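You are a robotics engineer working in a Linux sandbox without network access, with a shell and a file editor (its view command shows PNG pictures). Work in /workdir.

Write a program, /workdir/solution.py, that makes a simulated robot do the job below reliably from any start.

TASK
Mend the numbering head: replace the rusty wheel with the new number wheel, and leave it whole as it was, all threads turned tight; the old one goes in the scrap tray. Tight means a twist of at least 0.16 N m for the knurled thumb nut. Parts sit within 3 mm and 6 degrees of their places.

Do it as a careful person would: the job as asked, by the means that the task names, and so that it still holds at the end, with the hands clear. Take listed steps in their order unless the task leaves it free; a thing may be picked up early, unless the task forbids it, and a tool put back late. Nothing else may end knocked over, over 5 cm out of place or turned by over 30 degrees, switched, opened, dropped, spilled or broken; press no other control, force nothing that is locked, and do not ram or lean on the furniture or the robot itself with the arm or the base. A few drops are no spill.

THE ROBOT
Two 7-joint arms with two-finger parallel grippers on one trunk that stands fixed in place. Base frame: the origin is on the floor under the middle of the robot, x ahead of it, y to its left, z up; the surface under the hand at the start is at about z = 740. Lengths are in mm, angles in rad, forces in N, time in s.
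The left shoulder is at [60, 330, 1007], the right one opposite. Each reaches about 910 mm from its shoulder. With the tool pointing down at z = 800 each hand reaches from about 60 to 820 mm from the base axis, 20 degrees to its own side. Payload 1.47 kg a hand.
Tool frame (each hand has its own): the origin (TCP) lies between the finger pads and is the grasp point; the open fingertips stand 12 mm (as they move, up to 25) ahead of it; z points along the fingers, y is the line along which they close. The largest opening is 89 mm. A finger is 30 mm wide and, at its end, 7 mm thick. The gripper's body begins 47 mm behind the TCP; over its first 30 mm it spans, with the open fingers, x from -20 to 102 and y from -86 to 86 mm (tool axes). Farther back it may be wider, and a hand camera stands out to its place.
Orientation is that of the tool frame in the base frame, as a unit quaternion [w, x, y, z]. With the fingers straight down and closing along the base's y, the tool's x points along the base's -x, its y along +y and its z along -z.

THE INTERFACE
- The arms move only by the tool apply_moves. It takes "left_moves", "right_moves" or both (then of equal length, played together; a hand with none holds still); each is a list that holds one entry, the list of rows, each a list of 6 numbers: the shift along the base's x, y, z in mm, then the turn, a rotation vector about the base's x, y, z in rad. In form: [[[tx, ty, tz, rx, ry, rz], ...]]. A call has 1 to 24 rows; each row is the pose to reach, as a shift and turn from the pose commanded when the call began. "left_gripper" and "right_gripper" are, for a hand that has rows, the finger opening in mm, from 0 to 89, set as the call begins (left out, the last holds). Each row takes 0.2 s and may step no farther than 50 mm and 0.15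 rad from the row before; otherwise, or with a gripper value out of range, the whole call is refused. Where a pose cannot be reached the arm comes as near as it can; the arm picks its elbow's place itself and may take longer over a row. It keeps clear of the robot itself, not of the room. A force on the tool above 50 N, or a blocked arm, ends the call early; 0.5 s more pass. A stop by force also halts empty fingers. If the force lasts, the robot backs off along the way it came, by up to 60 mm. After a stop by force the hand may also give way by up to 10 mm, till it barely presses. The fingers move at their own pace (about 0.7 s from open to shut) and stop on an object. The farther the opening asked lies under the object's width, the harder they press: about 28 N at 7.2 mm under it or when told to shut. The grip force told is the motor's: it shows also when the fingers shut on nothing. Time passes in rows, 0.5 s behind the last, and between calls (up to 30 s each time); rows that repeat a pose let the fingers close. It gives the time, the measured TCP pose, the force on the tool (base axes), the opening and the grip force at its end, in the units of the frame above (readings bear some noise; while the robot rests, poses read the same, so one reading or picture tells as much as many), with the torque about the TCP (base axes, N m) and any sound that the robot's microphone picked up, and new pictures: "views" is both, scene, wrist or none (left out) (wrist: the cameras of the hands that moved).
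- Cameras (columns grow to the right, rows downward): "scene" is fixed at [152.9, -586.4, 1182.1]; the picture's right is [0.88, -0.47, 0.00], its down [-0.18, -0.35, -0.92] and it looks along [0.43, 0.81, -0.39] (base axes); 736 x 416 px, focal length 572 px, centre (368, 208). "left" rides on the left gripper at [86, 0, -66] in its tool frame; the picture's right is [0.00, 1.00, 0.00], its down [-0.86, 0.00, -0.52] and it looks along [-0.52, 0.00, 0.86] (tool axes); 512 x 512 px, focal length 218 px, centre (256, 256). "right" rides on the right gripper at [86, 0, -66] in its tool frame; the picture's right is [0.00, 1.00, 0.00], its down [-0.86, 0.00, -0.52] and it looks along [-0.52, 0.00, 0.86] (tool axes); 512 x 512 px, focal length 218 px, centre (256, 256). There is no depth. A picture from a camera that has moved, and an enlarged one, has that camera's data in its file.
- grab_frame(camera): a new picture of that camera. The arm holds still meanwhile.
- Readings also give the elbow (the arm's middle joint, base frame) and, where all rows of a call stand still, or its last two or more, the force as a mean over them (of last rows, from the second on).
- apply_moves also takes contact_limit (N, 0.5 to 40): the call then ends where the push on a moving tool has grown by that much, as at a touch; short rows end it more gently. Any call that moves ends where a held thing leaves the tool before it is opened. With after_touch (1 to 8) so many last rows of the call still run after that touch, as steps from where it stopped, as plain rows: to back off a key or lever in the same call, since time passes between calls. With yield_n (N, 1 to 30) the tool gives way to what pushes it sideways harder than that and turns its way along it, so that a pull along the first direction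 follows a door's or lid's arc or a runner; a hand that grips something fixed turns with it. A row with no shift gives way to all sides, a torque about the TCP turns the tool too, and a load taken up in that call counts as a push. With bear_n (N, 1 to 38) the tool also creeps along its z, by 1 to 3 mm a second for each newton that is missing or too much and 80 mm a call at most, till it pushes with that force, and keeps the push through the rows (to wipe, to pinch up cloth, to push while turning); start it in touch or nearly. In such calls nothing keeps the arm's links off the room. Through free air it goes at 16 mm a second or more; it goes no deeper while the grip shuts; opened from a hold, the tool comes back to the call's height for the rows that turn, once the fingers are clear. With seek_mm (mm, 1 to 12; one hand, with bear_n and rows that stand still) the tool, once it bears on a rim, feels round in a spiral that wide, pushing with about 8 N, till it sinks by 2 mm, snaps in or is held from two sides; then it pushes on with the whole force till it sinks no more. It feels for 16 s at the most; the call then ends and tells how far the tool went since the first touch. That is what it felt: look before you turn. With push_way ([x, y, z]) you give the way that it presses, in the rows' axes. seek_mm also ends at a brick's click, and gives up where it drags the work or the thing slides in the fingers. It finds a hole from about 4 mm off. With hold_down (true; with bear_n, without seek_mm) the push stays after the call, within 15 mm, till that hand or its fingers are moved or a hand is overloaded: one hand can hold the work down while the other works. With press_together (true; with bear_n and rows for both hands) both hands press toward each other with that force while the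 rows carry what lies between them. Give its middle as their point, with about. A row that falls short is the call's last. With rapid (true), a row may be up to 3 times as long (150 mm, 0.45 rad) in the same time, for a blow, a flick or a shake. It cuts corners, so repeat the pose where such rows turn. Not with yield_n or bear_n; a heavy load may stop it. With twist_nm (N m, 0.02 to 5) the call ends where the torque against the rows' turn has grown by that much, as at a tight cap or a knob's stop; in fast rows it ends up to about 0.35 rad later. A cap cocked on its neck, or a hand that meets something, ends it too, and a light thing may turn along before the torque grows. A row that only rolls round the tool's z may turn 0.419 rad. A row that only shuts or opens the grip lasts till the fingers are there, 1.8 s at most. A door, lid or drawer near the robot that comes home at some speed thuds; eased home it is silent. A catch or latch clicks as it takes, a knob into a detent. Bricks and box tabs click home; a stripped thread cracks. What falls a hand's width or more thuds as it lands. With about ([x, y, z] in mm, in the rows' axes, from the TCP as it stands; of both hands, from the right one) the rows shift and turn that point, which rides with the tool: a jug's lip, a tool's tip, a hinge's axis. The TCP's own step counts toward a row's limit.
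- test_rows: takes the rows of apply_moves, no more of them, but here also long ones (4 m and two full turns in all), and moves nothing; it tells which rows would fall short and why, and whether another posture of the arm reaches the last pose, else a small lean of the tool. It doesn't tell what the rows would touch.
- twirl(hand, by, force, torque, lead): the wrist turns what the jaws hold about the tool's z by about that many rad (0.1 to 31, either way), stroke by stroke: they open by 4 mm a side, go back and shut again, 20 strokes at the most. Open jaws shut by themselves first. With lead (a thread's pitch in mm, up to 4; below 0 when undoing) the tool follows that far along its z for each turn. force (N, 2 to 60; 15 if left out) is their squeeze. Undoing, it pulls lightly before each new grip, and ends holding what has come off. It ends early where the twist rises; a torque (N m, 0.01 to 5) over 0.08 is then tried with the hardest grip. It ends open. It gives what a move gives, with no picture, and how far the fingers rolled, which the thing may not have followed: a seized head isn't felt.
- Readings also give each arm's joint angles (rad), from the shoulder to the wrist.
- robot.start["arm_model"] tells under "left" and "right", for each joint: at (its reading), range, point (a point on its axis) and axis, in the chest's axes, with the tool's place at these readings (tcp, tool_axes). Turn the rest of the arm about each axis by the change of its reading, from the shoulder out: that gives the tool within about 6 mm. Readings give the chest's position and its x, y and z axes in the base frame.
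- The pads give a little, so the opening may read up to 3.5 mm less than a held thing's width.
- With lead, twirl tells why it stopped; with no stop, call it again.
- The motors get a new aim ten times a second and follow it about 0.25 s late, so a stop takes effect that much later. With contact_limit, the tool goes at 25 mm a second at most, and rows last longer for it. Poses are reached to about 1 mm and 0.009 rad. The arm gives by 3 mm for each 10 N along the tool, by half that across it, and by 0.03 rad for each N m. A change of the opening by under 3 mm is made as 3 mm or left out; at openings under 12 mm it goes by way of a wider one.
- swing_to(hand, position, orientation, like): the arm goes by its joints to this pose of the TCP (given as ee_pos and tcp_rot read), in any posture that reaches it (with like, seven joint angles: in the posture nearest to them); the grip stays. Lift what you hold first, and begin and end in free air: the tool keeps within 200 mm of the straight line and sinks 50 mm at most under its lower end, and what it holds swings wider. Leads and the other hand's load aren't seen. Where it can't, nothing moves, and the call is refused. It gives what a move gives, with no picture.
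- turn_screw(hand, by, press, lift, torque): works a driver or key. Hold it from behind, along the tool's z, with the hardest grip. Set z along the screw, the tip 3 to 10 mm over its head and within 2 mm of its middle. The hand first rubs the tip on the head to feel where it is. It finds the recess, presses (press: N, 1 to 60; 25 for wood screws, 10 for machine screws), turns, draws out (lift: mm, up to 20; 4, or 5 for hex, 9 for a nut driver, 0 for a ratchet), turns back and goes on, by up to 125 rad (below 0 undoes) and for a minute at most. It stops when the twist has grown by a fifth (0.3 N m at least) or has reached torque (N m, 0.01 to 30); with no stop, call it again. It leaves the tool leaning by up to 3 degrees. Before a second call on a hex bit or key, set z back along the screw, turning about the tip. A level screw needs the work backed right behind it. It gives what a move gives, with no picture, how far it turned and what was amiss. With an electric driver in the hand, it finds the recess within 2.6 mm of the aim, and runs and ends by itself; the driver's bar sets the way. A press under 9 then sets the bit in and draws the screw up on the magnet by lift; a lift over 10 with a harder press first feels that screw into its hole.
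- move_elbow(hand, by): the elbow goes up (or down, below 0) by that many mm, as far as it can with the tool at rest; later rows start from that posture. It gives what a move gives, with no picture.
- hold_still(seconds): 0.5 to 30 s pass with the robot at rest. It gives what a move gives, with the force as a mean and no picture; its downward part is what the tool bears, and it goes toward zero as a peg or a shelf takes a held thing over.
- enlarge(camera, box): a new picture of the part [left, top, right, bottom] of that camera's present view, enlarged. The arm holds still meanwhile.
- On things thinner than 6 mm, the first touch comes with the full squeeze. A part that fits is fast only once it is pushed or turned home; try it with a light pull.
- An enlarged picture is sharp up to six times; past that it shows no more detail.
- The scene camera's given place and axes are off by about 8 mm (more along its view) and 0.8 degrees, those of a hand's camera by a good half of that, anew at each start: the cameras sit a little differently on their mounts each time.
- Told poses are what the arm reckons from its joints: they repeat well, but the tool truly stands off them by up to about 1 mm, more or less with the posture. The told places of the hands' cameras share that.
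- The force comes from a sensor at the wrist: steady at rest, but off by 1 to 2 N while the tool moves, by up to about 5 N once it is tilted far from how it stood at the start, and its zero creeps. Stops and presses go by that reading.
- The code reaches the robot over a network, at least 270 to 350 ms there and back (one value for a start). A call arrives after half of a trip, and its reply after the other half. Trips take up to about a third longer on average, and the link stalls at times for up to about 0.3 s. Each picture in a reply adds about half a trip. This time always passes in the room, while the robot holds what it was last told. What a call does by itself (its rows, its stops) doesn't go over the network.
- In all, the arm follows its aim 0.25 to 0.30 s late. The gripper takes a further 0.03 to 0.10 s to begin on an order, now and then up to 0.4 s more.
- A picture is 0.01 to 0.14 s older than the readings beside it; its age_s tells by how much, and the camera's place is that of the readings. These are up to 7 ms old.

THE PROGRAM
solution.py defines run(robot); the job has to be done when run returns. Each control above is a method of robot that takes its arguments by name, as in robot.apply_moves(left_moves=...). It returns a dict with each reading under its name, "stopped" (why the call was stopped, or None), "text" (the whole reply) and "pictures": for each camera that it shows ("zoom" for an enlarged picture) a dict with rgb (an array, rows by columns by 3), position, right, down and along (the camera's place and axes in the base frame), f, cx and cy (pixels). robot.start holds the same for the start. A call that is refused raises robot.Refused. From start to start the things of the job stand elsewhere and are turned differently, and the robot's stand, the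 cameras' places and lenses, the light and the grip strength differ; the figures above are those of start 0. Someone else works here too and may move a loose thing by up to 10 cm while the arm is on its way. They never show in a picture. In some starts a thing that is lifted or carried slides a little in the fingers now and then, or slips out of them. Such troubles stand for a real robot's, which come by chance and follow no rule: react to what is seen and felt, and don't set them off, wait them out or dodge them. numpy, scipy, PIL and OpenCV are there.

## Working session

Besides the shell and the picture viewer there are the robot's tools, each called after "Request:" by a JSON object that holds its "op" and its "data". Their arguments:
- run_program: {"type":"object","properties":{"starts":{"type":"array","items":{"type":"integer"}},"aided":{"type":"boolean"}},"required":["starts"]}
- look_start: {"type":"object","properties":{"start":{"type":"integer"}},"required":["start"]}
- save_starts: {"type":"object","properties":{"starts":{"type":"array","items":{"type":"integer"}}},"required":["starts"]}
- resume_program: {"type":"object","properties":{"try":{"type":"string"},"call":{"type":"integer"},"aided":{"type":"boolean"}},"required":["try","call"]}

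Start 0 reads:
clock: 0.0
left_ee_pos: [402.7, 292.8, 1091.6]
left_tcp_rot: [0.0, 0.0, 1.0, 0.0]
left_contact_force: [0.1, -0.1, 0.0]
left_moment: [0.02, 0.02, 0.0]
left_opening: 88.8
left_finger_force: 0.0
left_joint angles: [1.168, -0.681, -0.723, 2.091, -0.429, 1.595, -2.587]
left_elbow: [31.9, 484.9, 1259.0]
right_ee_pos: [433.1, -162.8, 1039.7]
right_tcp_rot: [0.0, -0.001, 1.0, -0.001]
right_contact_force: [-0.2, 0.0, 0.1]
right_moment: [0.01, -0.03, -0.01]
right_opening: 88.8
right_finger_force: 0.1
right_joint angles: [1.152, -0.304, -0.639, 2.077, -0.187, 1.316, -2.56]
right_elbow: [69.0, -385.9, 1298.9]
chest position: [0.1, -0.1, 1007.0]
chest axes: [[1.0, 0.0, 0.0], [0.0, 1.0, 0.0], [0.0, 0.0, 1.0]]
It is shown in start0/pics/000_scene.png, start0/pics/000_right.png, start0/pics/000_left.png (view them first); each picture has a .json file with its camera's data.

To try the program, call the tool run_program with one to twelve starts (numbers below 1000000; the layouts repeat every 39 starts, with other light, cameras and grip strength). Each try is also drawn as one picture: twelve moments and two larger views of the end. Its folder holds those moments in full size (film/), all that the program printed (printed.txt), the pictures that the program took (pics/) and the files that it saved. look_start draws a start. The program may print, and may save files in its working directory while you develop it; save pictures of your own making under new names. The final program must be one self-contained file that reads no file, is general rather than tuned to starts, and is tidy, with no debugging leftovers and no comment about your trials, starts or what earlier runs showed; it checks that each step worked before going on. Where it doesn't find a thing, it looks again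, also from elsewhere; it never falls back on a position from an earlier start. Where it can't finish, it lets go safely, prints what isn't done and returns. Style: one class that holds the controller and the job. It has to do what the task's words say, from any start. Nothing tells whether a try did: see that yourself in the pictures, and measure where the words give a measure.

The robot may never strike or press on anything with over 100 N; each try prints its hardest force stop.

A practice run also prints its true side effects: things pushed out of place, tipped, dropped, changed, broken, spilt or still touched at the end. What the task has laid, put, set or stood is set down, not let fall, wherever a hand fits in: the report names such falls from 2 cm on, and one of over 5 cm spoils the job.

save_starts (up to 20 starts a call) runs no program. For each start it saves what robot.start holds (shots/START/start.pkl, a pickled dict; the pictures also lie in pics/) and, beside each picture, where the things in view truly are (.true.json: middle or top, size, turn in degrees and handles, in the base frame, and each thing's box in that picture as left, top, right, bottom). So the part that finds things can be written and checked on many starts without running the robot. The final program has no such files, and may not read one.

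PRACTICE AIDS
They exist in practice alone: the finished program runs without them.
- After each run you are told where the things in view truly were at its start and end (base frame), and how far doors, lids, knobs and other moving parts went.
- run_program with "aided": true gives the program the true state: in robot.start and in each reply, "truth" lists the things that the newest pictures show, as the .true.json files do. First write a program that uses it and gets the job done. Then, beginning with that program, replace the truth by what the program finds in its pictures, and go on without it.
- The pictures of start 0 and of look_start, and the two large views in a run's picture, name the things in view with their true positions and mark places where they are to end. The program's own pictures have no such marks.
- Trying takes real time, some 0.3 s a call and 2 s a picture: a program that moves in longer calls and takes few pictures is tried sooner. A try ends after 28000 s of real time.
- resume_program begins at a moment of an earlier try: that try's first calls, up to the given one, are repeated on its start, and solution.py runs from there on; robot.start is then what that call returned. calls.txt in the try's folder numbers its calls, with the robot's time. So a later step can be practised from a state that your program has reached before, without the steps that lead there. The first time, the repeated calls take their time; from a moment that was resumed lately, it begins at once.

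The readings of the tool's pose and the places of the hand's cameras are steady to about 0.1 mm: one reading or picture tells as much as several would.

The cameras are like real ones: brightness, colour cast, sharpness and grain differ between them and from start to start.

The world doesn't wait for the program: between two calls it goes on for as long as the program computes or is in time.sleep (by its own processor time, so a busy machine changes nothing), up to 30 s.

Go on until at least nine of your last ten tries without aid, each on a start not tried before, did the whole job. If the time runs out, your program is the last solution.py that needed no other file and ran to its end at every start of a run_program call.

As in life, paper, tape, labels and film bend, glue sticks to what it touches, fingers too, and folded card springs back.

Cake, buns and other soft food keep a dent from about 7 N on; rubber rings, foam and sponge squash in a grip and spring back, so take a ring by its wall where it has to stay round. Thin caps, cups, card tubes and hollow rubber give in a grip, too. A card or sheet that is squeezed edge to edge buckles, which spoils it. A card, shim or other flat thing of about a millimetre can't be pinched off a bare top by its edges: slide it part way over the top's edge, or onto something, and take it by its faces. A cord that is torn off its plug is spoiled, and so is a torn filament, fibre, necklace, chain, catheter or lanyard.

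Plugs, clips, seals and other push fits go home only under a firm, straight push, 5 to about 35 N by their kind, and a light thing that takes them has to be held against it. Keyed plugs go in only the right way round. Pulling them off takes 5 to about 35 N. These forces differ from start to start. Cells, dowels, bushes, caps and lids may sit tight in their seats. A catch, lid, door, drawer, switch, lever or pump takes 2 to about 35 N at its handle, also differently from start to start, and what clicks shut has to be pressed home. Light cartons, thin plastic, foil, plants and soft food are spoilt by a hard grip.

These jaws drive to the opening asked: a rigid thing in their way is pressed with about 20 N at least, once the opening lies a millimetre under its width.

```bash
cd /workdir; ls -laR . | head -50; cat start0/pics/*.json; nproc; free -g; python3 -V; pip list 2>/dev/null
```

```text
.:
total 16
drwxr-xr-x  4 agent agent 4096 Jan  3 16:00 .
drwxr-xr-x 22 root  root  4096 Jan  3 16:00 ..
drwxr-xr-x  2 agent agent 4096 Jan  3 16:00 pics
drwxr-xr-x  3 agent agent 4096 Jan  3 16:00 start0

./pics:
total 8
drwxr-xr-x 2 agent agent 4096 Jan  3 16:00 .
drwxr-xr-x 4 agent agent 4096 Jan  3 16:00 ..

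./start0:
total 12
drwxr-xr-x 3 agent agent 4096 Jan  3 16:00 .
drwxr-xr-x 4 agent agent 4096 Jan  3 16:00 ..
drwxr-xr-x 2 agent agent 4096 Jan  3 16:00 pics

./start0/pics:
total 1124
drwxr-xr-x 2 agent agent   4096 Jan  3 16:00 .
drwxr-xr-x 3 agent agent   4096 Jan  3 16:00 ..
-rw-r--r-- 1 agent agent    193 Jan  1  1970 000_left.json
-rw-r--r-- 1 agent agent 376194 Jan  1  1970 000_left.png
-rw-r--r-- 1 agent agent    194 Jan  1  1970 000_right.json
-rw-r--r-- 1 agent agent 336641 Jan  1  1970 000_right.png
-rw-r--r-- 1 agent agent    196 Jan  1  1970 000_scene.json
-rw-r--r-- 1 agent agent 412935 Jan  1  1970 000_scene.png
{"position": [315.9, 293.4, 1157.7], "right": [0.0009, 1.0, 0.0011], "down": [0.8547, -0.0013, 0.5192], "along": [0.5192, 0.0005, -0.8547], "f": 217.8, "cx": 256.0, "cy": 256.0, "age_s": 0.133}{"position": [347.5, -162.6, 1105.3], "right": [-0.0027, 1.0, -0.0005], "down": [0.8551, 0.0025, 0.5184], "along": [0.5184, 0.001, -0.8551], "f": 217.8, "cx": 256.0, "cy": 256.0, "age_s": 0.121}{"position": [152.9, -586.4, 1182.1], "right": [0.883, -0.4693, 0.0], "down": [-0.1842, -0.3465, -0.9198], "along": [0.4317, 0.8122, -0.3924], "f": 571.5, "cx": 368.0, "cy": 208.0, "age_s": 0.126}2
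               total        used        free      shared  buff/cache   available
Mem:               3           0           3           0           0           3
Swap:              0           0           0
Python 3.13.15
```

View /workdir/start0/pics/000_scene.png

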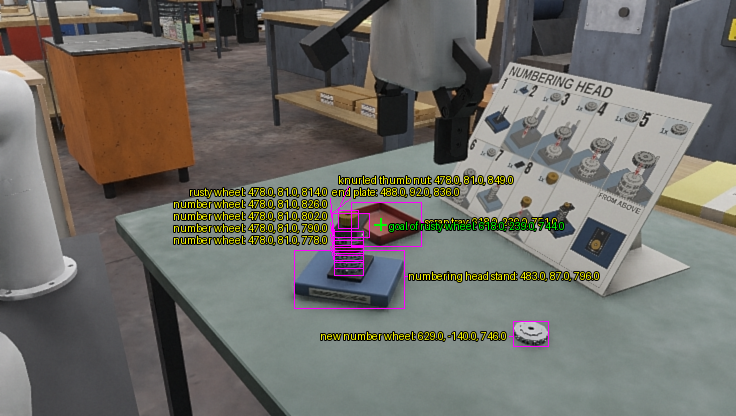

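View /workdir/start0/pics/000_right.png

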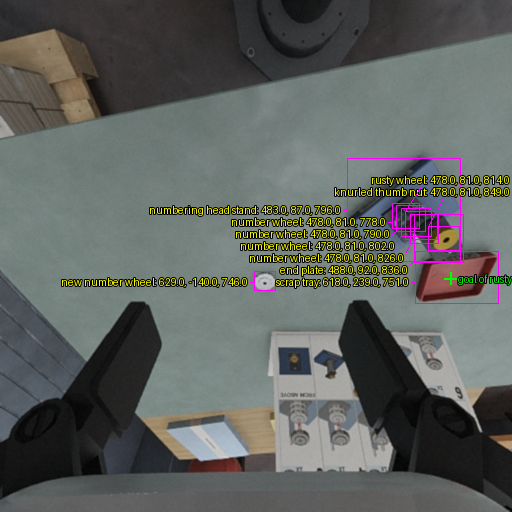

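View /workdir/start0/pics/000_left.png

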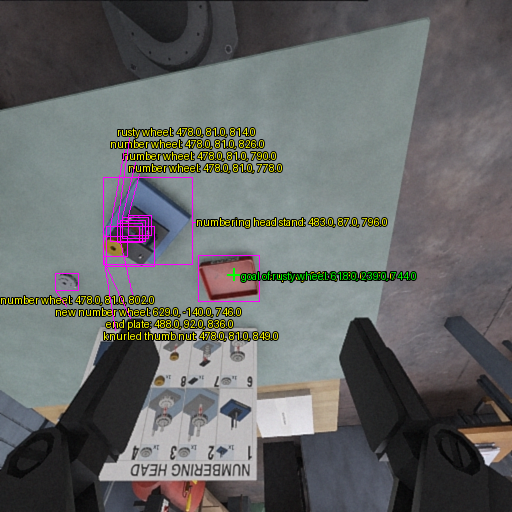

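Request:
{"op": "save_starts", "data": {"starts": [0,1,2,3,4,5,6,7,8,9,10,11,12,13,14,15,16,17,18,19]}}

```text
shots/0: start.pkl, pics/000_scene.true.json, pics/000_right.true.json, pics/000_left.true.json
shots/1: start.pkl, pics/000_scene.true.json, pics/000_right.true.json, pics/000_left.true.json
shots/2: start.pkl, pics/000_scene.true.json, pics/000_right.true.json, pics/000_left.true.json
shots/3: start.pkl, pics/000_scene.true.json, pics/000_right.true.json, pics/000_left.true.json
shots/4: start.pkl, pics/000_scene.true.json, pics/000_right.true.json, pics/000_left.true.json
shots/5: start.pkl, pics/000_scene.true.json, pics/000_right.true.json, pics/000_left.true.json
shots/6: start.pkl, pics/000_scene.true.json, pics/000_right.true.json, pics/000_left.true.json
shots/7: start.pkl, pics/000_scene.true.json, pics/000_right.true.json, pics/000_left.true.json
shots/8: start.pkl, pics/000_scene.true.json, pics/000_right.true.json, pics/000_left.true.json
shots/9: start.pkl, pics/000_scene.true.json, pics/000_right.true.json, pics/000_left.true.json
shots/10: start.pkl, pics/000_scene.true.json, pics/000_right.true.json, pics/000_left.true.json
shots/11: start.pkl, pics/000_scene.true.json, pics/000_right.true.json, pics/000_left.true.json
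shots/12: start.pkl, pics/000_scene.true.json, pics/000_right.true.json, pics/000_left.true.json
shots/13: start.pkl, pics/000_scene.true.json, pics/000_right.true.json, pics/000_left.true.json
shots/14: start.pkl, pics/000_scene.true.json, pics/000_right.true.json, pics/000_left.true.json
shots/15: start.pkl, pics/000_scene.true.json, pics/000_right.true.json, pics/000_left.true.json
shots/16: start.pkl, pics/000_scene.true.json, pics/000_right.true.json, pics/000_left.true.json
shots/17: start.pkl, pics/000_scene.true.json, pics/000_right.true.json, pics/000_left.true.json
shots/18: start.pkl, pics/000_scene.true.json, pics/000_right.true.json, pics/000_left.true.json
shots/19: start.pkl, pics/000_scene.true.json, pics/000_right.true.json, pics/000_left.true.json
```

```bash
cd /workdir; ls -R shots/0; cat shots/0/pics/000_scene.true.json; python3 -c "
import pickle
s=pickle.load(open('shots/0/start.pkl','rb'))
for k,v in s.items():
    if k=='pictures':
        for c,p in v.items(): print(c,{a:(b if a!='rgb' else b.shape) for a,b in p.items()})
    else: print(k,':',v)
"; python3 -c "import numpy,scipy,cv2,PIL;print(numpy.__version__,scipy.__version__,cv2.__version__,PIL.__version__)"; python3 -c "import matplotlib"; python3 -c "import mujoco"; which gcc g++
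```

```text
shots/0:
pics
start.pkl

shots/0/pics:
000_left.json
000_left.png
000_left.true.json
000_right.json
000_right.png
000_right.true.json
000_scene.json
000_scene.png
000_scene.true.json
{"time_s": 0.0, "things": [{"name": "numbering head stand", "centre": [483.0, 87.0, 796.0], "size": [140.0, 110.0, 112.0], "yaw": -43.0, "tilt": 0, "foot_top_z": [740.0, 852.0], "box": [294, 250, 404, 308]}, {"name": "number wheel", "centre": [478.0, 81.0, 778.0], "size": [42.0, 40.0, 12.0], "yaw": -43.0, "tilt": 0, "foot_top_z": [772.0, 784.0], "box": [334, 262, 363, 275]}, {"name": "number wheel", "centre": [478.0, 81.0, 790.0], "size": [42.0, 40.0, 12.0], "yaw": -43.0, "tilt": 0, "foot_top_z": [784.0, 796.0], "box": [334, 255, 363, 268]}, {"name": "number wheel", "centre": [478.0, 81.0, 802.0], "size": [42.0, 40.0, 12.0], "yaw": -43.0, "tilt": 0, "foot_top_z": [796.0, 808.0], "box": [334, 247, 363, 260]}, {"name": "new number wheel", "centre": [629.0, -140.0, 746.0], "size": [42.0, 40.0, 12.0], "yaw": 157.0, "tilt": 0, "foot_top_z": [740.0, 752.0], "box": [513, 321, 548, 346]}, {"name": "number wheel", "centre": [478.0, 81.0, 826.0], "size": [42.0, 40.0, 12.0], "yaw": -43.0, "tilt": 0, "foot_top_z": [820.0, 832.0], "box": [334, 231, 363, 245]}, {"name": "end plate", "centre": [488.0, 92.0, 836.0], "size": [36.0, 66.0, 8.0], "yaw": -43.0, "tilt": 1, "foot_top_z": [831.0, 841.0], "box": [332, 213, 369, 237]}, {"name": "knurled thumb nut", "centre": [478.0, 81.0, 849.0], "size": [29.0, 29.0, 17.0], "yaw": -43.0, "tilt": 0, "foot_top_z": [841.0, 858.0], "box": [338, 210, 358, 228]}, {"name": "rusty wheel", "centre": [478.0, 81.0, 814.0], "size": [42.0, 40.0, 12.0], "yaw": -43.0, "tilt": 0, "foot_top_z": [808.0, 820.0], "box": [334, 240, 363, 253]}, {"name": "scrap", "top": [618.0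, 239.0, 744.0], "size": [114.0, 94.0], "yaw": -81.0}, {"name": "scrap tray", "centre": [618.0, 239.0, 751.0], "size": [120.0, 100.0, 22.0], "yaw": -81.0, "tilt": 0, "foot_top_z": [740.0, 762.0], "box": [351, 202, 421, 246]}]}stopped : None
text : clock: 0.0
left_ee_pos: [402.7, 292.8, 1091.6]
left_tcp_rot: [0.0, 0.0, 1.0, 0.0]
left_contact_force: [0.1, -0.1, 0.0]
left_moment: [0.02, 0.02, 0.0]
left_opening: 88.8
left_finger_force: 0.0
left_joint angles: [1.168, -0.681, -0.723, 2.091, -0.429, 1.595, -2.587]
left_elbow: [31.9, 484.9, 1259.0]
right_ee_pos: [433.1, -162.8, 1039.7]
right_tcp_rot: [0.0, -0.001, 1.0, -0.001]
right_contact_force: [-0.2, 0.0, 0.1]
right_moment: [0.01, -0.03, -0.01]
right_opening: 88.8
right_finger_force: 0.1
right_joint angles: [1.152, -0.304, -0.639, 2.077, -0.187, 1.316, -2.56]
right_elbow: [69.0, -385.9, 1298.9]
chest position: [0.1, -0.1, 1007.0]
chest axes: [[1.0, 0.0, 0.0], [0.0, 1.0, 0.0], [0.0, 0.0, 1.0]]
clock : 0.0
left_ee_pos : [402.7, 292.8, 1091.6]
left_tcp_rot : [0.0, 0.0, 1.0, 0.0]
left_contact_force : [0.1, -0.1, 0.0]
left_moment : [0.02, 0.02, 0.0]
left_opening : 88.8
left_finger_force : 0.0
left_joint angles : [1.168, -0.681, -0.723, 2.091, -0.429, 1.595, -2.587]
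left_elbow : [31.9, 484.9, 1259.0]
right_ee_pos : [433.1, -162.8, 1039.7]
right_tcp_rot : [0.0, -0.001, 1.0, -0.001]
right_contact_force : [-0.2, 0.0, 0.1]
right_moment : [0.01, -0.03, -0.01]
right_opening : 88.8
right_finger_force : 0.1
right_joint angles : [1.152, -0.304, -0.639, 2.077, -0.187, 1.316, -2.56]
right_elbow : [69.0, -385.9, 1298.9]
chest position : [0.1, -0.1, 1007.0]
chest axes : [[1.0, 0.0, 0.0], [0.0, 1.0, 0.0], [0.0, 0.0, 1.0]]
scene {'position': array([ 152.9, -586.4, 1182.1]), 'right': array([ 0.883 , -0.4693,  0.    ]), 'down': array([-0.1842, -0.3465, -0.9198]), 'along': array([ 0.4317,  0.8122, -0.3924]), 'f': 571.5, 'cx': 368.0, 'cy': 208.0, 'age_s': 0.126, 'rgb': (416, 736, 3)}
right {'position': array([ 347.5, -162.6, 1105.3]), 'right': array([-2.7e-03,  1.0e+00, -5.0e-04]), 'down': array([0.8551, 0.0025, 0.5184]), 'along': array([ 0.5184,  0.001 , -0.8551]), 'f': 217.8, 'cx': 256.0, 'cy': 256.0, 'age_s': 0.121, 'rgb': (512, 512, 3)}
left {'position': array([ 315.9,  293.4, 1157.7]), 'right': array([9.0e-04, 1.0e+00, 1.1e-03]), 'down': array([ 0.8547, -0.0013,  0.5192]), 'along': array([ 5.192e-01,  5.000e-04, -8.547e-01]), 'f': 217.8, 'cx': 256.0, 'cy': 256.0, 'age_s': 0.133, 'rgb': (512, 512, 3)}
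arm_model : {'left': {'at': [1.1671, -0.68085, -0.72292, 2.09021, -0.42987, 1.59453, -2.5871], 'range': [[-3.05433, 3.05433], [-2.02458, 2.05949], [-3.05433, 3.05433], [-0.05236, 3.15905], [-3.05433, 3.05433], [-1.65806, 3.10669], [-3.05433, 3.05433]], 'point': [[60.0, 330.0, 0.0], [60.0, 330.0, 0.0], [-12.4, 499.6, 227.7], [31.5, 485.1, 252.5], [338.1, 332.9, 331.1], [338.1, 332.9, 331.1], [402.7, 292.9, 234.2]], 'axis': [[0.0, 0.0, -1.0], [0.9196, 0.3927, 0.0], [0.2472, -0.5789, -0.777], [0.4878, 0.7673, -0.4164], [-0.8495, 0.527, -0.0241], [0.5272, 0.8498, 0.0003], [-0.0004, -0.0001, 1.0]], 'slides': [False, False, False, False, False, False, False], 'tcp': [402.7, 292.9, 84.4], 'tool_axes': [[-1.0, 0.0008, -0.0004], [0.0008, 1.0, 0.0001], [0.0004, 0.0001, -1.0]]}, 'right': {'at': [1.15262, -0.30334, -0.63809, 2.07624, -0.18588, 1.31685, -2.55987], 'range': [[-3.05433, 3.05433], [-2.02458, 2.05949], [-3.05433, 3.05433], [-0.05236, 3.15905], [-3.05433, 3.05433], [-1.65806, 3.10669], [-3.05433, 3.05433]], 'point': [[60.0, -330.0, 0.0], [60.0, -330.0, 0.0], [24.5, -410.0, 279.6], [69.4, -385.9, 292.2], [369.8, -204.5, 279.6], [369.8, -204.5, 279.6], [433.2, -162.7, 182.5]], 'axis': [[0.0, 0.0, 1.0], [-0.9138, 0.4061, 0.0], [-0.1213, -0.2729, 0.9544], [-0.5032, 0.8457, 0.1779], [0.8073, 0.5335, -0.2522], [-0.5515, 0.8342, -0.001], [-0.0002, -0.0014, -1.0]], 'slides': [False, False, False, False, False, False, False], 'tcp': [433.1, -162.9, 32.7], 'tool_axes': [[-1.0, -0.0025, 0.0002], [-0.0025, 1.0, -0.0014], [-0.0002, -0.0014, -1.0]]}}
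2.3.5 1.16.1 4.12.0 12.3.0Traceback (most recent call last):
  File "<string>", line 1, in <module>
    import matplotlib
ModuleNotFoundError: No module named 'matplotlib'
which: no gcc in (/usr/local/sbin:/usr/local/bin:/usr/sbin:/usr/bin:/sbin:/bin)
which: no g++ in (/usr/local/sbin:/usr/local/bin:/usr/sbin:/usr/bin:/sbin:/bin)
```

Request:
{"op": "save_starts", "data": {"starts": [20,21,22,23,24,25,26,27,28,29,30,31,32,33,34,35,36,37,38]}}

```text
shots/20: start.pkl, pics/000_scene.true.json, pics/000_right.true.json, pics/000_left.true.json
shots/21: start.pkl, pics/000_scene.true.json, pics/000_right.true.json, pics/000_left.true.json
shots/22: start.pkl, pics/000_scene.true.json, pics/000_right.true.json, pics/000_left.true.json
shots/23: start.pkl, pics/000_scene.true.json, pics/000_right.true.json, pics/000_left.true.json
shots/24: start.pkl, pics/000_scene.true.json, pics/000_right.true.json, pics/000_left.true.json
shots/25: start.pkl, pics/000_scene.true.json, pics/000_right.true.json, pics/000_left.true.json
shots/26: start.pkl, pics/000_scene.true.json, pics/000_right.true.json, pics/000_left.true.json
shots/27: start.pkl, pics/000_scene.true.json, pics/000_right.true.json, pics/000_left.true.json
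shots/28: start.pkl, pics/000_scene.true.json, pics/000_right.true.json, pics/000_left.true.json
shots/29: start.pkl, pics/000_scene.true.json, pics/000_right.true.json, pics/000_left.true.json
shots/30: start.pkl, pics/000_scene.true.json, pics/000_right.true.json, pics/000_left.true.json
shots/31: start.pkl, pics/000_scene.true.json, pics/000_right.true.json, pics/000_left.true.json
shots/32: start.pkl, pics/000_scene.true.json, pics/000_right.true.json, pics/000_left.true.json
shots/33: start.pkl, pics/000_scene.true.json, pics/000_right.true.json, pics/000_left.true.json
shots/34: start.pkl, pics/000_scene.true.json, pics/000_right.true.json, pics/000_left.true.json
shots/35: start.pkl, pics/000_scene.true.json, pics/000_right.true.json, pics/000_left.true.json
shots/36: start.pkl, pics/000_scene.true.json, pics/000_right.true.json, pics/000_left.true.json
shots/37: start.pkl, pics/000_scene.true.json, pics/000_right.true.json, pics/000_left.true.json
shots/38: start.pkl, pics/000_scene.true.json, pics/000_right.true.json, pics/000_left.true.json
```

```bash
cd /workdir; mkdir -p tools view; cat > tools/truth.py <<'E'
import json,glob,pickle
def truth(s):
    T={}
    for c in ['scene','left','right']:
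        for t in json.load(open(f'/workdir/shots/{s}/pics/000_{c}.true.json'))['things']:
            k=(t['name'],tuple(t.get('centre',t.get('top'))))
            T[k]=t
    return list(T.values())
def start(s): return pickle.load(open(f'/workdir/shots/{s}/start.pkl','rb'))
if __name__=='__main__':
  for s in range(39):
    T=truth(s); st=start(s)
    print('---',s,st['left_ee_pos'],st['right_ee_pos'],st['chest position'],st['pictures']['scene']['position'],st['pictures']['scene']['f'],st['pictures']['left']['f'])
    for t in sorted(T,key=lambda t:t['name']):
        if t['name'] in('scrap',):continue
        print('    ',t['name'],t['centre'],t['size'],t['yaw'],t.get('tilt'))
E
python3 tools/truth.py | head -150
```

```text
--- 0 [402.7, 292.8, 1091.6] [433.1, -162.8, 1039.7] [0.1, -0.1, 1007.0] [ 152.9 -586.4 1182.1] 571.5 217.8
     end plate [488.0, 92.0, 836.0] [36.0, 66.0, 8.0] -43.0 1
     knurled thumb nut [478.0, 81.0, 849.0] [29.0, 29.0, 17.0] -43.0 0
     new number wheel [629.0, -140.0, 746.0] [42.0, 40.0, 12.0] 157.0 0
     number wheel [478.0, 81.0, 778.0] [42.0, 40.0, 12.0] -43.0 0
     number wheel [478.0, 81.0, 790.0] [42.0, 40.0, 12.0] -43.0 0
     number wheel [478.0, 81.0, 802.0] [42.0, 40.0, 12.0] -43.0 0
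     number wheel [478.0, 81.0, 826.0] [42.0, 40.0, 12.0] -43.0 0
     numbering head stand [483.0, 87.0, 796.0] [140.0, 110.0, 112.0] -43.0 0
     rusty wheel [478.0, 81.0, 814.0] [42.0, 40.0, 12.0] -43.0 0
     scrap tray [618.0, 239.0, 751.0] [120.0, 100.0, 22.0] -81.0 0
--- 1 [440.6, 142.0, 1059.8] [412.0, -209.7, 1093.8] [-0.0, 0.1, 1007.0] [-119.9 1578.7 2030.5] 571.5 217.8
     end plate [601.0, -21.0, 836.0] [36.0, 66.0, 8.0] -75.0 1
     knurled thumb nut [587.0, -25.0, 849.0] [29.0, 29.0, 17.0] -75.0 0
     new number wheel [546.0, -281.0, 746.0] [42.0, 40.0, 12.0] -21.0 0
     number wheel [587.0, -25.0, 778.0] [42.0, 40.0, 12.0] -75.0 0
     number wheel [587.0, -25.0, 790.0] [42.0, 40.0, 12.0] -75.0 0
     number wheel [587.0, -25.0, 802.0] [42.0, 40.0, 12.0] -75.0 0
     number wheel [587.0, -25.0, 826.0] [42.0, 40.0, 12.0] -75.0 0
     numbering head stand [594.0, -23.0, 796.0] [140.0, 110.0, 112.0] -75.0 0
     rusty wheel [587.0, -25.0, 814.0] [42.0, 40.0, 12.0] -75.0 0
     scrap tray [737.0, 205.0, 751.0] [120.0, 100.0, 22.0] -102.0 0
--- 2 [461.1, 37.6, 1004.8] [493.6, -336.1, 1040.4] [0.2, 0.0, 1007.1] [  368.4 -1111.8  1501.2] 571.5 217.8
     end plate [655.0, -168.0, 836.0] [36.0, 66.0, 8.0] -132.0 1
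     knurled thumb nut [644.0, -158.0, 849.0] [29.0, 29.0, 17.0] -132.0 0
     new number wheel [642.0, -334.0, 746.0] [42.0, 40.0, 12.0] 40.0 0
     number wheel [644.0, -158.0, 778.0] [42.0, 40.0, 12.0] -132.0 0
     number wheel [644.0, -158.0, 790.0] [42.0, 40.0, 12.0] -132.0 0
     number wheel [644.0, -158.0, 802.0] [42.0, 40.0, 12.0] -132.0 0
     number wheel [644.0, -158.0, 826.0] [42.0, 40.0, 12.0] -132.0 0
     numbering head stand [650.0, -163.0, 796.0] [140.0, 110.0, 112.0] -132.0 0
     rusty wheel [644.0, -158.0, 814.0] [42.0, 40.0, 12.0] -132.0 0
     scrap tray [627.0, 41.0, 751.0] [120.0, 100.0, 22.0] -80.0 0
--- 3 [492.7, 78.8, 1004.7] [434.8, -367.7, 1090.7] [-0.2, -0.2, 1007.1] [ 477.4  662.4 1204. ] 537.8 217.8
     end plate [580.0, -143.0, 836.0] [36.0, 66.0, 8.0] -124.0 1
     knurled thumb nut [567.0, -135.0, 849.0] [29.0, 29.0, 17.0] -124.0 0
     new number wheel [618.0, -388.0, 746.0] [42.0, 40.0, 12.0] -147.0 0
     number wheel [567.0, -135.0, 778.0] [42.0, 40.0, 12.0] -124.0 0
     number wheel [567.0, -135.0, 790.0] [42.0, 40.0, 12.0] -124.0 0
     number wheel [567.0, -135.0, 802.0] [42.0, 40.0, 12.0] -124.0 0
     number wheel [567.0, -135.0, 826.0] [42.0, 40.0, 12.0] -124.0 0
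     numbering head stand [574.0, -139.0, 796.0] [140.0, 110.0, 112.0] -124.0 0
     rusty wheel [567.0, -135.0, 814.0] [42.0, 40.0, 12.0] -124.0 0
     scrap tray [635.0, 99.0, 751.0] [120.0, 100.0, 22.0] -76.0 0
--- 4 [428.1, 175.8, 1016.2] [375.8, -110.7, 1090.8] [-0.1, -0.0, 1007.0] [ 145.5 -606.5 1186.9] 571.5 217.8
     end plate [653.0, -3.0, 836.0] [36.0, 66.0, 8.0] -122.0 1
     knurled thumb nut [640.0, 5.0, 849.0] [29.0, 29.0, 17.0] -122.0 0
     new number wheel [663.0, -140.0, 746.0] [42.0, 40.0, 12.0] -168.0 0
     number wheel [640.0, 5.0, 778.0] [42.0, 40.0, 12.0] -122.0 0
     number wheel [640.0, 5.0, 790.0] [42.0, 40.0, 12.0] -122.0 0
     number wheel [640.0, 5.0, 802.0] [42.0, 40.0, 12.0] -122.0 0
     number wheel [640.0, 5.0, 826.0] [42.0, 40.0, 12.0] -122.0 0
     numbering head stand [647.0, 1.0, 796.0] [140.0, 110.0, 112.0] -122.0 0
     rusty wheel [640.0, 5.0, 814.0] [42.0, 40.0, 12.0] -122.0 0
     scrap tray [628.0, 210.0, 751.0] [120.0, 100.0, 22.0] -93.0 0
--- 5 [456.6, 76.0, 1016.9] [429.5, -317.7, 1010.3] [-0.1, -0.1, 1007.0] [ 437.8  666.  1339.5] 433.8 217.8
     end plate [648.0, -214.0, 836.0] [36.0, 66.0, 8.0] -90.0 1
     knurled thumb nut [633.0, -214.0, 849.0] [29.0, 29.0, 17.0] -90.0 0
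     new number wheel [575.0, 86.0, 746.0] [42.0, 40.0, 12.0] -134.0 0
     number wheel [633.0, -214.0, 778.0] [42.0, 40.0, 12.0] -90.0 0
     number wheel [633.0, -214.0, 790.0] [42.0, 40.0, 12.0] -90.0 0
     number wheel [633.0, -214.0, 802.0] [42.0, 40.0, 12.0] -90.0 0
     number wheel [633.0, -214.0, 826.0] [42.0, 40.0, 12.0] -90.0 0
     numbering head stand [641.0, -214.0, 796.0] [140.0, 110.0, 112.0] -90.0 0
     rusty wheel [633.0, -214.0, 814.0] [42.0, 40.0, 12.0] -90.0 0
     scrap tray [668.0, 238.0, 751.0] [120.0, 100.0, 22.0] -99.0 0
--- 6 [382.3, 84.7, 1097.3] [404.1, -225.7, 1037.3] [0.0, -0.0, 1007.0] [ 471.4 -837.6 1055.9] 571.5 217.8
     end plate [530.0, -76.0, 836.0] [36.0, 66.0, 8.0] -102.0 1
     knurled thumb nut [515.0, -72.0, 849.0] [29.0, 29.0, 17.0] -102.0 0
     new number wheel [649.0, -231.0, 746.0] [42.0, 40.0, 12.0] 130.0 0
     number wheel [515.0, -72.0, 778.0] [42.0, 40.0, 12.0] -102.0 0
     number wheel [515.0, -72.0, 790.0] [42.0, 40.0, 12.0] -102.0 0
     number wheel [515.0, -72.0, 802.0] [42.0, 40.0, 12.0] -102.0 0
     number wheel [515.0, -72.0, 826.0] [42.0, 40.0, 12.0] -102.0 0
     numbering head stand [523.0, -74.0, 796.0] [140.0, 110.0, 112.0] -102.0 0
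     rusty wheel [515.0, -72.0, 814.0] [42.0, 40.0, 12.0] -102.0 0
     scrap tray [608.0, 156.0, 751.0] [120.0, 100.0, 22.0] -85.0 0
--- 7 [436.8, 262.9, 1030.9] [369.8, -131.6, 1089.1] [0.1, -0.1, 1007.1] [ 486.4 -682.3 1370.7] 571.5 217.8
     end plate [691.0, 62.0, 836.0] [36.0, 66.0, 8.0] -69.0 1
     knurled thumb nut [677.0, 57.0, 849.0] [29.0, 29.0, 17.0] -69.0 0
     new number wheel [701.0, -168.0, 746.0] [42.0, 40.0, 12.0] 129.0 0
     number wheel [677.0, 57.0, 778.0] [42.0, 40.0, 12.0] -69.0 0
     number wheel [677.0, 57.0, 790.0] [42.0, 40.0, 12.0] -69.0 0
     number wheel [677.0, 57.0, 802.0] [42.0, 40.0, 12.0] -69.0 0
     number wheel [677.0, 57.0, 826.0] [42.0, 40.0, 12.0] -69.0 0
     numbering head stand [685.0, 60.0, 796.0] [140.0, 110.0, 112.0] -69.0 0
     rusty wheel [677.0, 57.0, 814.0] [42.0, 40.0, 12.0] -69.0 0
     scrap tray [663.0, 236.0, 751.0] [120.0, 100.0, 22.0] -84.0 0
--- 8 [426.7, 179.3, 1040.6] [396.3, -238.3, 1039.4] [0.0, -0.2, 1006.9] [  359.5 -1036.4  1495.7] 571.5 217.8
     end plate [689.0, -54.0, 836.0] [36.0, 66.0, 8.0] -108.0 1
     knurled thumb nut [674.0, -50.0, 849.0] [29.0, 29.0, 17.0] -108.0 0
     new number wheel [552.0, -229.0, 746.0] [42.0, 40.0, 12.0] -18.0 0
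     number wheel [674.0, -50.0, 778.0] [42.0, 40.0, 12.0] -108.0 0
     number wheel [674.0, -50.0, 790.0] [42.0, 40.0, 12.0] -108.0 0
     number wheel [674.0, -50.0, 802.0] [42.0, 40.0, 12.0] -108.0 0
     number wheel [674.0, -50.0, 826.0] [42.0, 40.0, 12.0] -108.0 0
     numbering head stand [682.0, -52.0, 796.0] [140.0, 110.0, 112.0] -108.0 0
     rusty wheel [674.0, -50.0, 814.0] [42.0, 40.0, 12.0] -108.0 0
     scrap tray [615.0, 108.0, 751.0] [120.0, 100.0, 22.0] -82.0 0
--- 9 [372.4, 120.8, 1077.0] [394.7, -241.6, 1067.4] [-0.1, -0.1, 1007.0] [ 213.9 -777.4 1086.4] 571.5 217.8
     end plate [570.0, -13.0, 836.0] [36.0, 66.0, 8.0] -68.0 1
     knurled thumb nut [556.0, -19.0, 849.0] [29.0, 29.0, 17.0] -68.0 0
     new number wheel [589.0, -269.0, 746.0] [42.0, 40.0, 12.0] 57.0 0
     number wheel [556.0, -19.0, 778.0] [42.0, 40.0, 12.0] -68.0 0
     number wheel [556.0, -19.0, 790.0] [42.0, 40.0, 12.0] -68.0 0
     number wheel [556.0, -19.0, 802.0] [42.0, 40.0, 12.0] -68.0 0
     number wheel [556.0, -19.0, 826.0] [42.0, 40.0, 12.0] -68.0 0
     numbering head leaflet [775.0, -190.0, 873.0] [420.0, 193.0, 265.0] -92.0 0
     numbering head stand [563.0, -16.0, 796.0] [140.0, 110.0, 112.0] -68.0 0
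     rusty wheel [556.0, -19.0, 814.0] [42.0, 40.0, 12.0] -68.0 0
     scrap tray [665.0, 154.0, 751.0] [120.0, 100.0, 22.0] -98.0 0
--- 10 [447.5, 118.6, 1013.4] [410.7, -214.2, 1082.0] [-0.2, -0.0, 1007.1] [  289.2 -1310.9  1842.3] 571.5 217.8
     end plate [611.0, -80.0, 836.0] [36.0, 66.0, 8.0] -70.0 1
     knurled thumb nut [597.0, -85.0, 849.0] [29.0, 29.0, 17.0] -70.0 0
     new number wheel [664.0, -209.0, 746.0] [42.0, 40.0, 12.0] 61.0 0
     number wheel [597.0, -85.0, 778.0] [42.0, 40.0, 12.0] -70.0 0
     number wheel [597.0, -85.0, 790.0] [42.0, 40.0, 12.0] -70.0 0
     number wheel [597.0, -85.0, 802.0] [42.0, 40.0, 12.0] -70.0 0
     number wheel [597.0, -85.0, 826.0] [42.0, 40.0, 12.0] -70.0 0
     numbering head stand [604.0, -83.0, 796.0] [140.0, 110.0, 112.0] -70.0 0
     rusty wheel [597.0, -85.0, 814.0] [42.0, 40.0, 12.0] -70.0 0
     scrap tray [626.0, 183.0, 751.0] [120.0, 100.0, 22.0] -87.0 0
--- 11 [366.0, 434.3, 1106.7] [388.8, 49.3, 1097.6] [-0.1, 0.0, 1007.1] [ 301.8 -411.  1114.4] 544.4 217.8
     end plate [612.0, 434.0, 836.0] [36.0, 66.0, 8.0] 1.0 1
     knurled thumb nut [612.0, 419.0, 849.0] [29.0, 29.0, 17.0] 1.0 0
     new number wheel [560.0, 86.0, 746.0] [42.0, 40.0, 12.0] 13.0 0
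     number wheel [612.0, 419.0, 778.0] [42.0, 40.0, 12.0] 1.0 0
     number wheel [612.0, 419.0, 790.0] [42.0, 40.0, 12.0] 1.0 0
     number wheel [612.0, 419.0, 802.0] [42.0, 40.0, 12.0] 1.0 0
     number wheel [612.0, 419.0, 826.0] [42.0, 40.0, 12.0] 1.0 0
     numbering head stand [612.0, 427.0, 796.0] [140.0, 110.0, 112.0] 1.0 0
     rusty wheel [612.0, 419.0, 814.0] [42.0, 40.0, 12.0] 1.0 0
--- 12 [437.3, 148.6, 1006.6] [485.6, -262.5, 1010.7] [0.2, -0.0, 1007.0] [  59.2 -728.4 1081. ] 571.5 217.8
     end plate [551.0, -68.0, 836.0] [36.0, 66.0, 8.0] -163.0 1
     knurled thumb nut [546.0, -54.0, 849.0] [29.0, 29.0, 17.0] -163.0 0
     new number wheel [633.0, -316.0, 746.0] [42.0, 40.0, 12.0] 26.0 0
     number wheel [546.0, -54.0, 778.0] [42.0, 40.0, 12.0] -163.0 0
     number wheel [546.0, -54.0, 790.0] [42.0, 40.0, 12.0] -163.0 0
     number wheel [546.0, -54.0, 802.0] [42.0, 40.0, 12.0] -163.0 0
     number wheel [546.0, -54.0, 826.0] [42.0, 40.0, 12.0] -163.0 0
     numbering head leaflet [856.0, -297.0, 873.0] [420.0, 193.0, 265.0] -109.0 0
     numbering head stand [548.0, -62.0, 796.0] [140.0, 110.0, 112.0] -163.0 0
     rusty wheel [546.0, -54.0, 814.0] [42.0, 40.0, 12.0] -163.0 0
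     scrap tray [705.0, 140.0, 751.0] [120.0, 100.0, 22.0] -100.0 0
--- 13 [434.2, 159.0, 1044.4] [419.3, -197.8, 1067.5] [0.2, -0.1, 1007.0] [ 467.9 -756.5 1184.4] 535.3 217.8
     end plate [578.0, -4.0, 836.0] [36.0, 66.0, 8.0] -97.0 1
     knurled thumb nut [563.0, -3.0, 849.0] [29.0, 29.0, 17.0] -97.0 0
     new number wheel [624.0, -242.0, 746.0] [42.0, 40.0, 12.0] 18.0 0
     number wheel [563.0, -3.0, 778.0] [42.0, 40.0, 12.0] -97.0 0
     number wheel [563.0, -3.0, 790.0] [42.0, 40.0, 12.0] -97.0 0Traceback (most recent call last):
  File "/workdir/tools/truth.py", line 16, in <module>
    print('    ',t['name'],t['centre'],t['size'],t['yaw'],t.get('tilt'))
    ~~~~~^^^^^^^^^^^^^^^^^^^^^^^^^^^^^^^^^^^^^^^^^^^^^^^^^^^^^^^^^^^^^^^
BrokenPipeError: [Errno 32] Broken pipe
```

```bash
cd /workdir; python3 -c "
import sys;sys.path.insert(0,'tools')
from truth import *
import numpy as np
from PIL import Image
for k in range(0,39,9):
    ims=[start(s)['pictures']['scene']['rgb'] for s in range(k,min(39,k+9))]
    while len(ims)<9: ims.append(ims[0]*0)
    Image.fromarray(np.vstack([np.hstack(ims[i*3:i*3+3]) for i in range(3)])).save(f'view/sc{k}.png')
"
```

```text
(no output)
```

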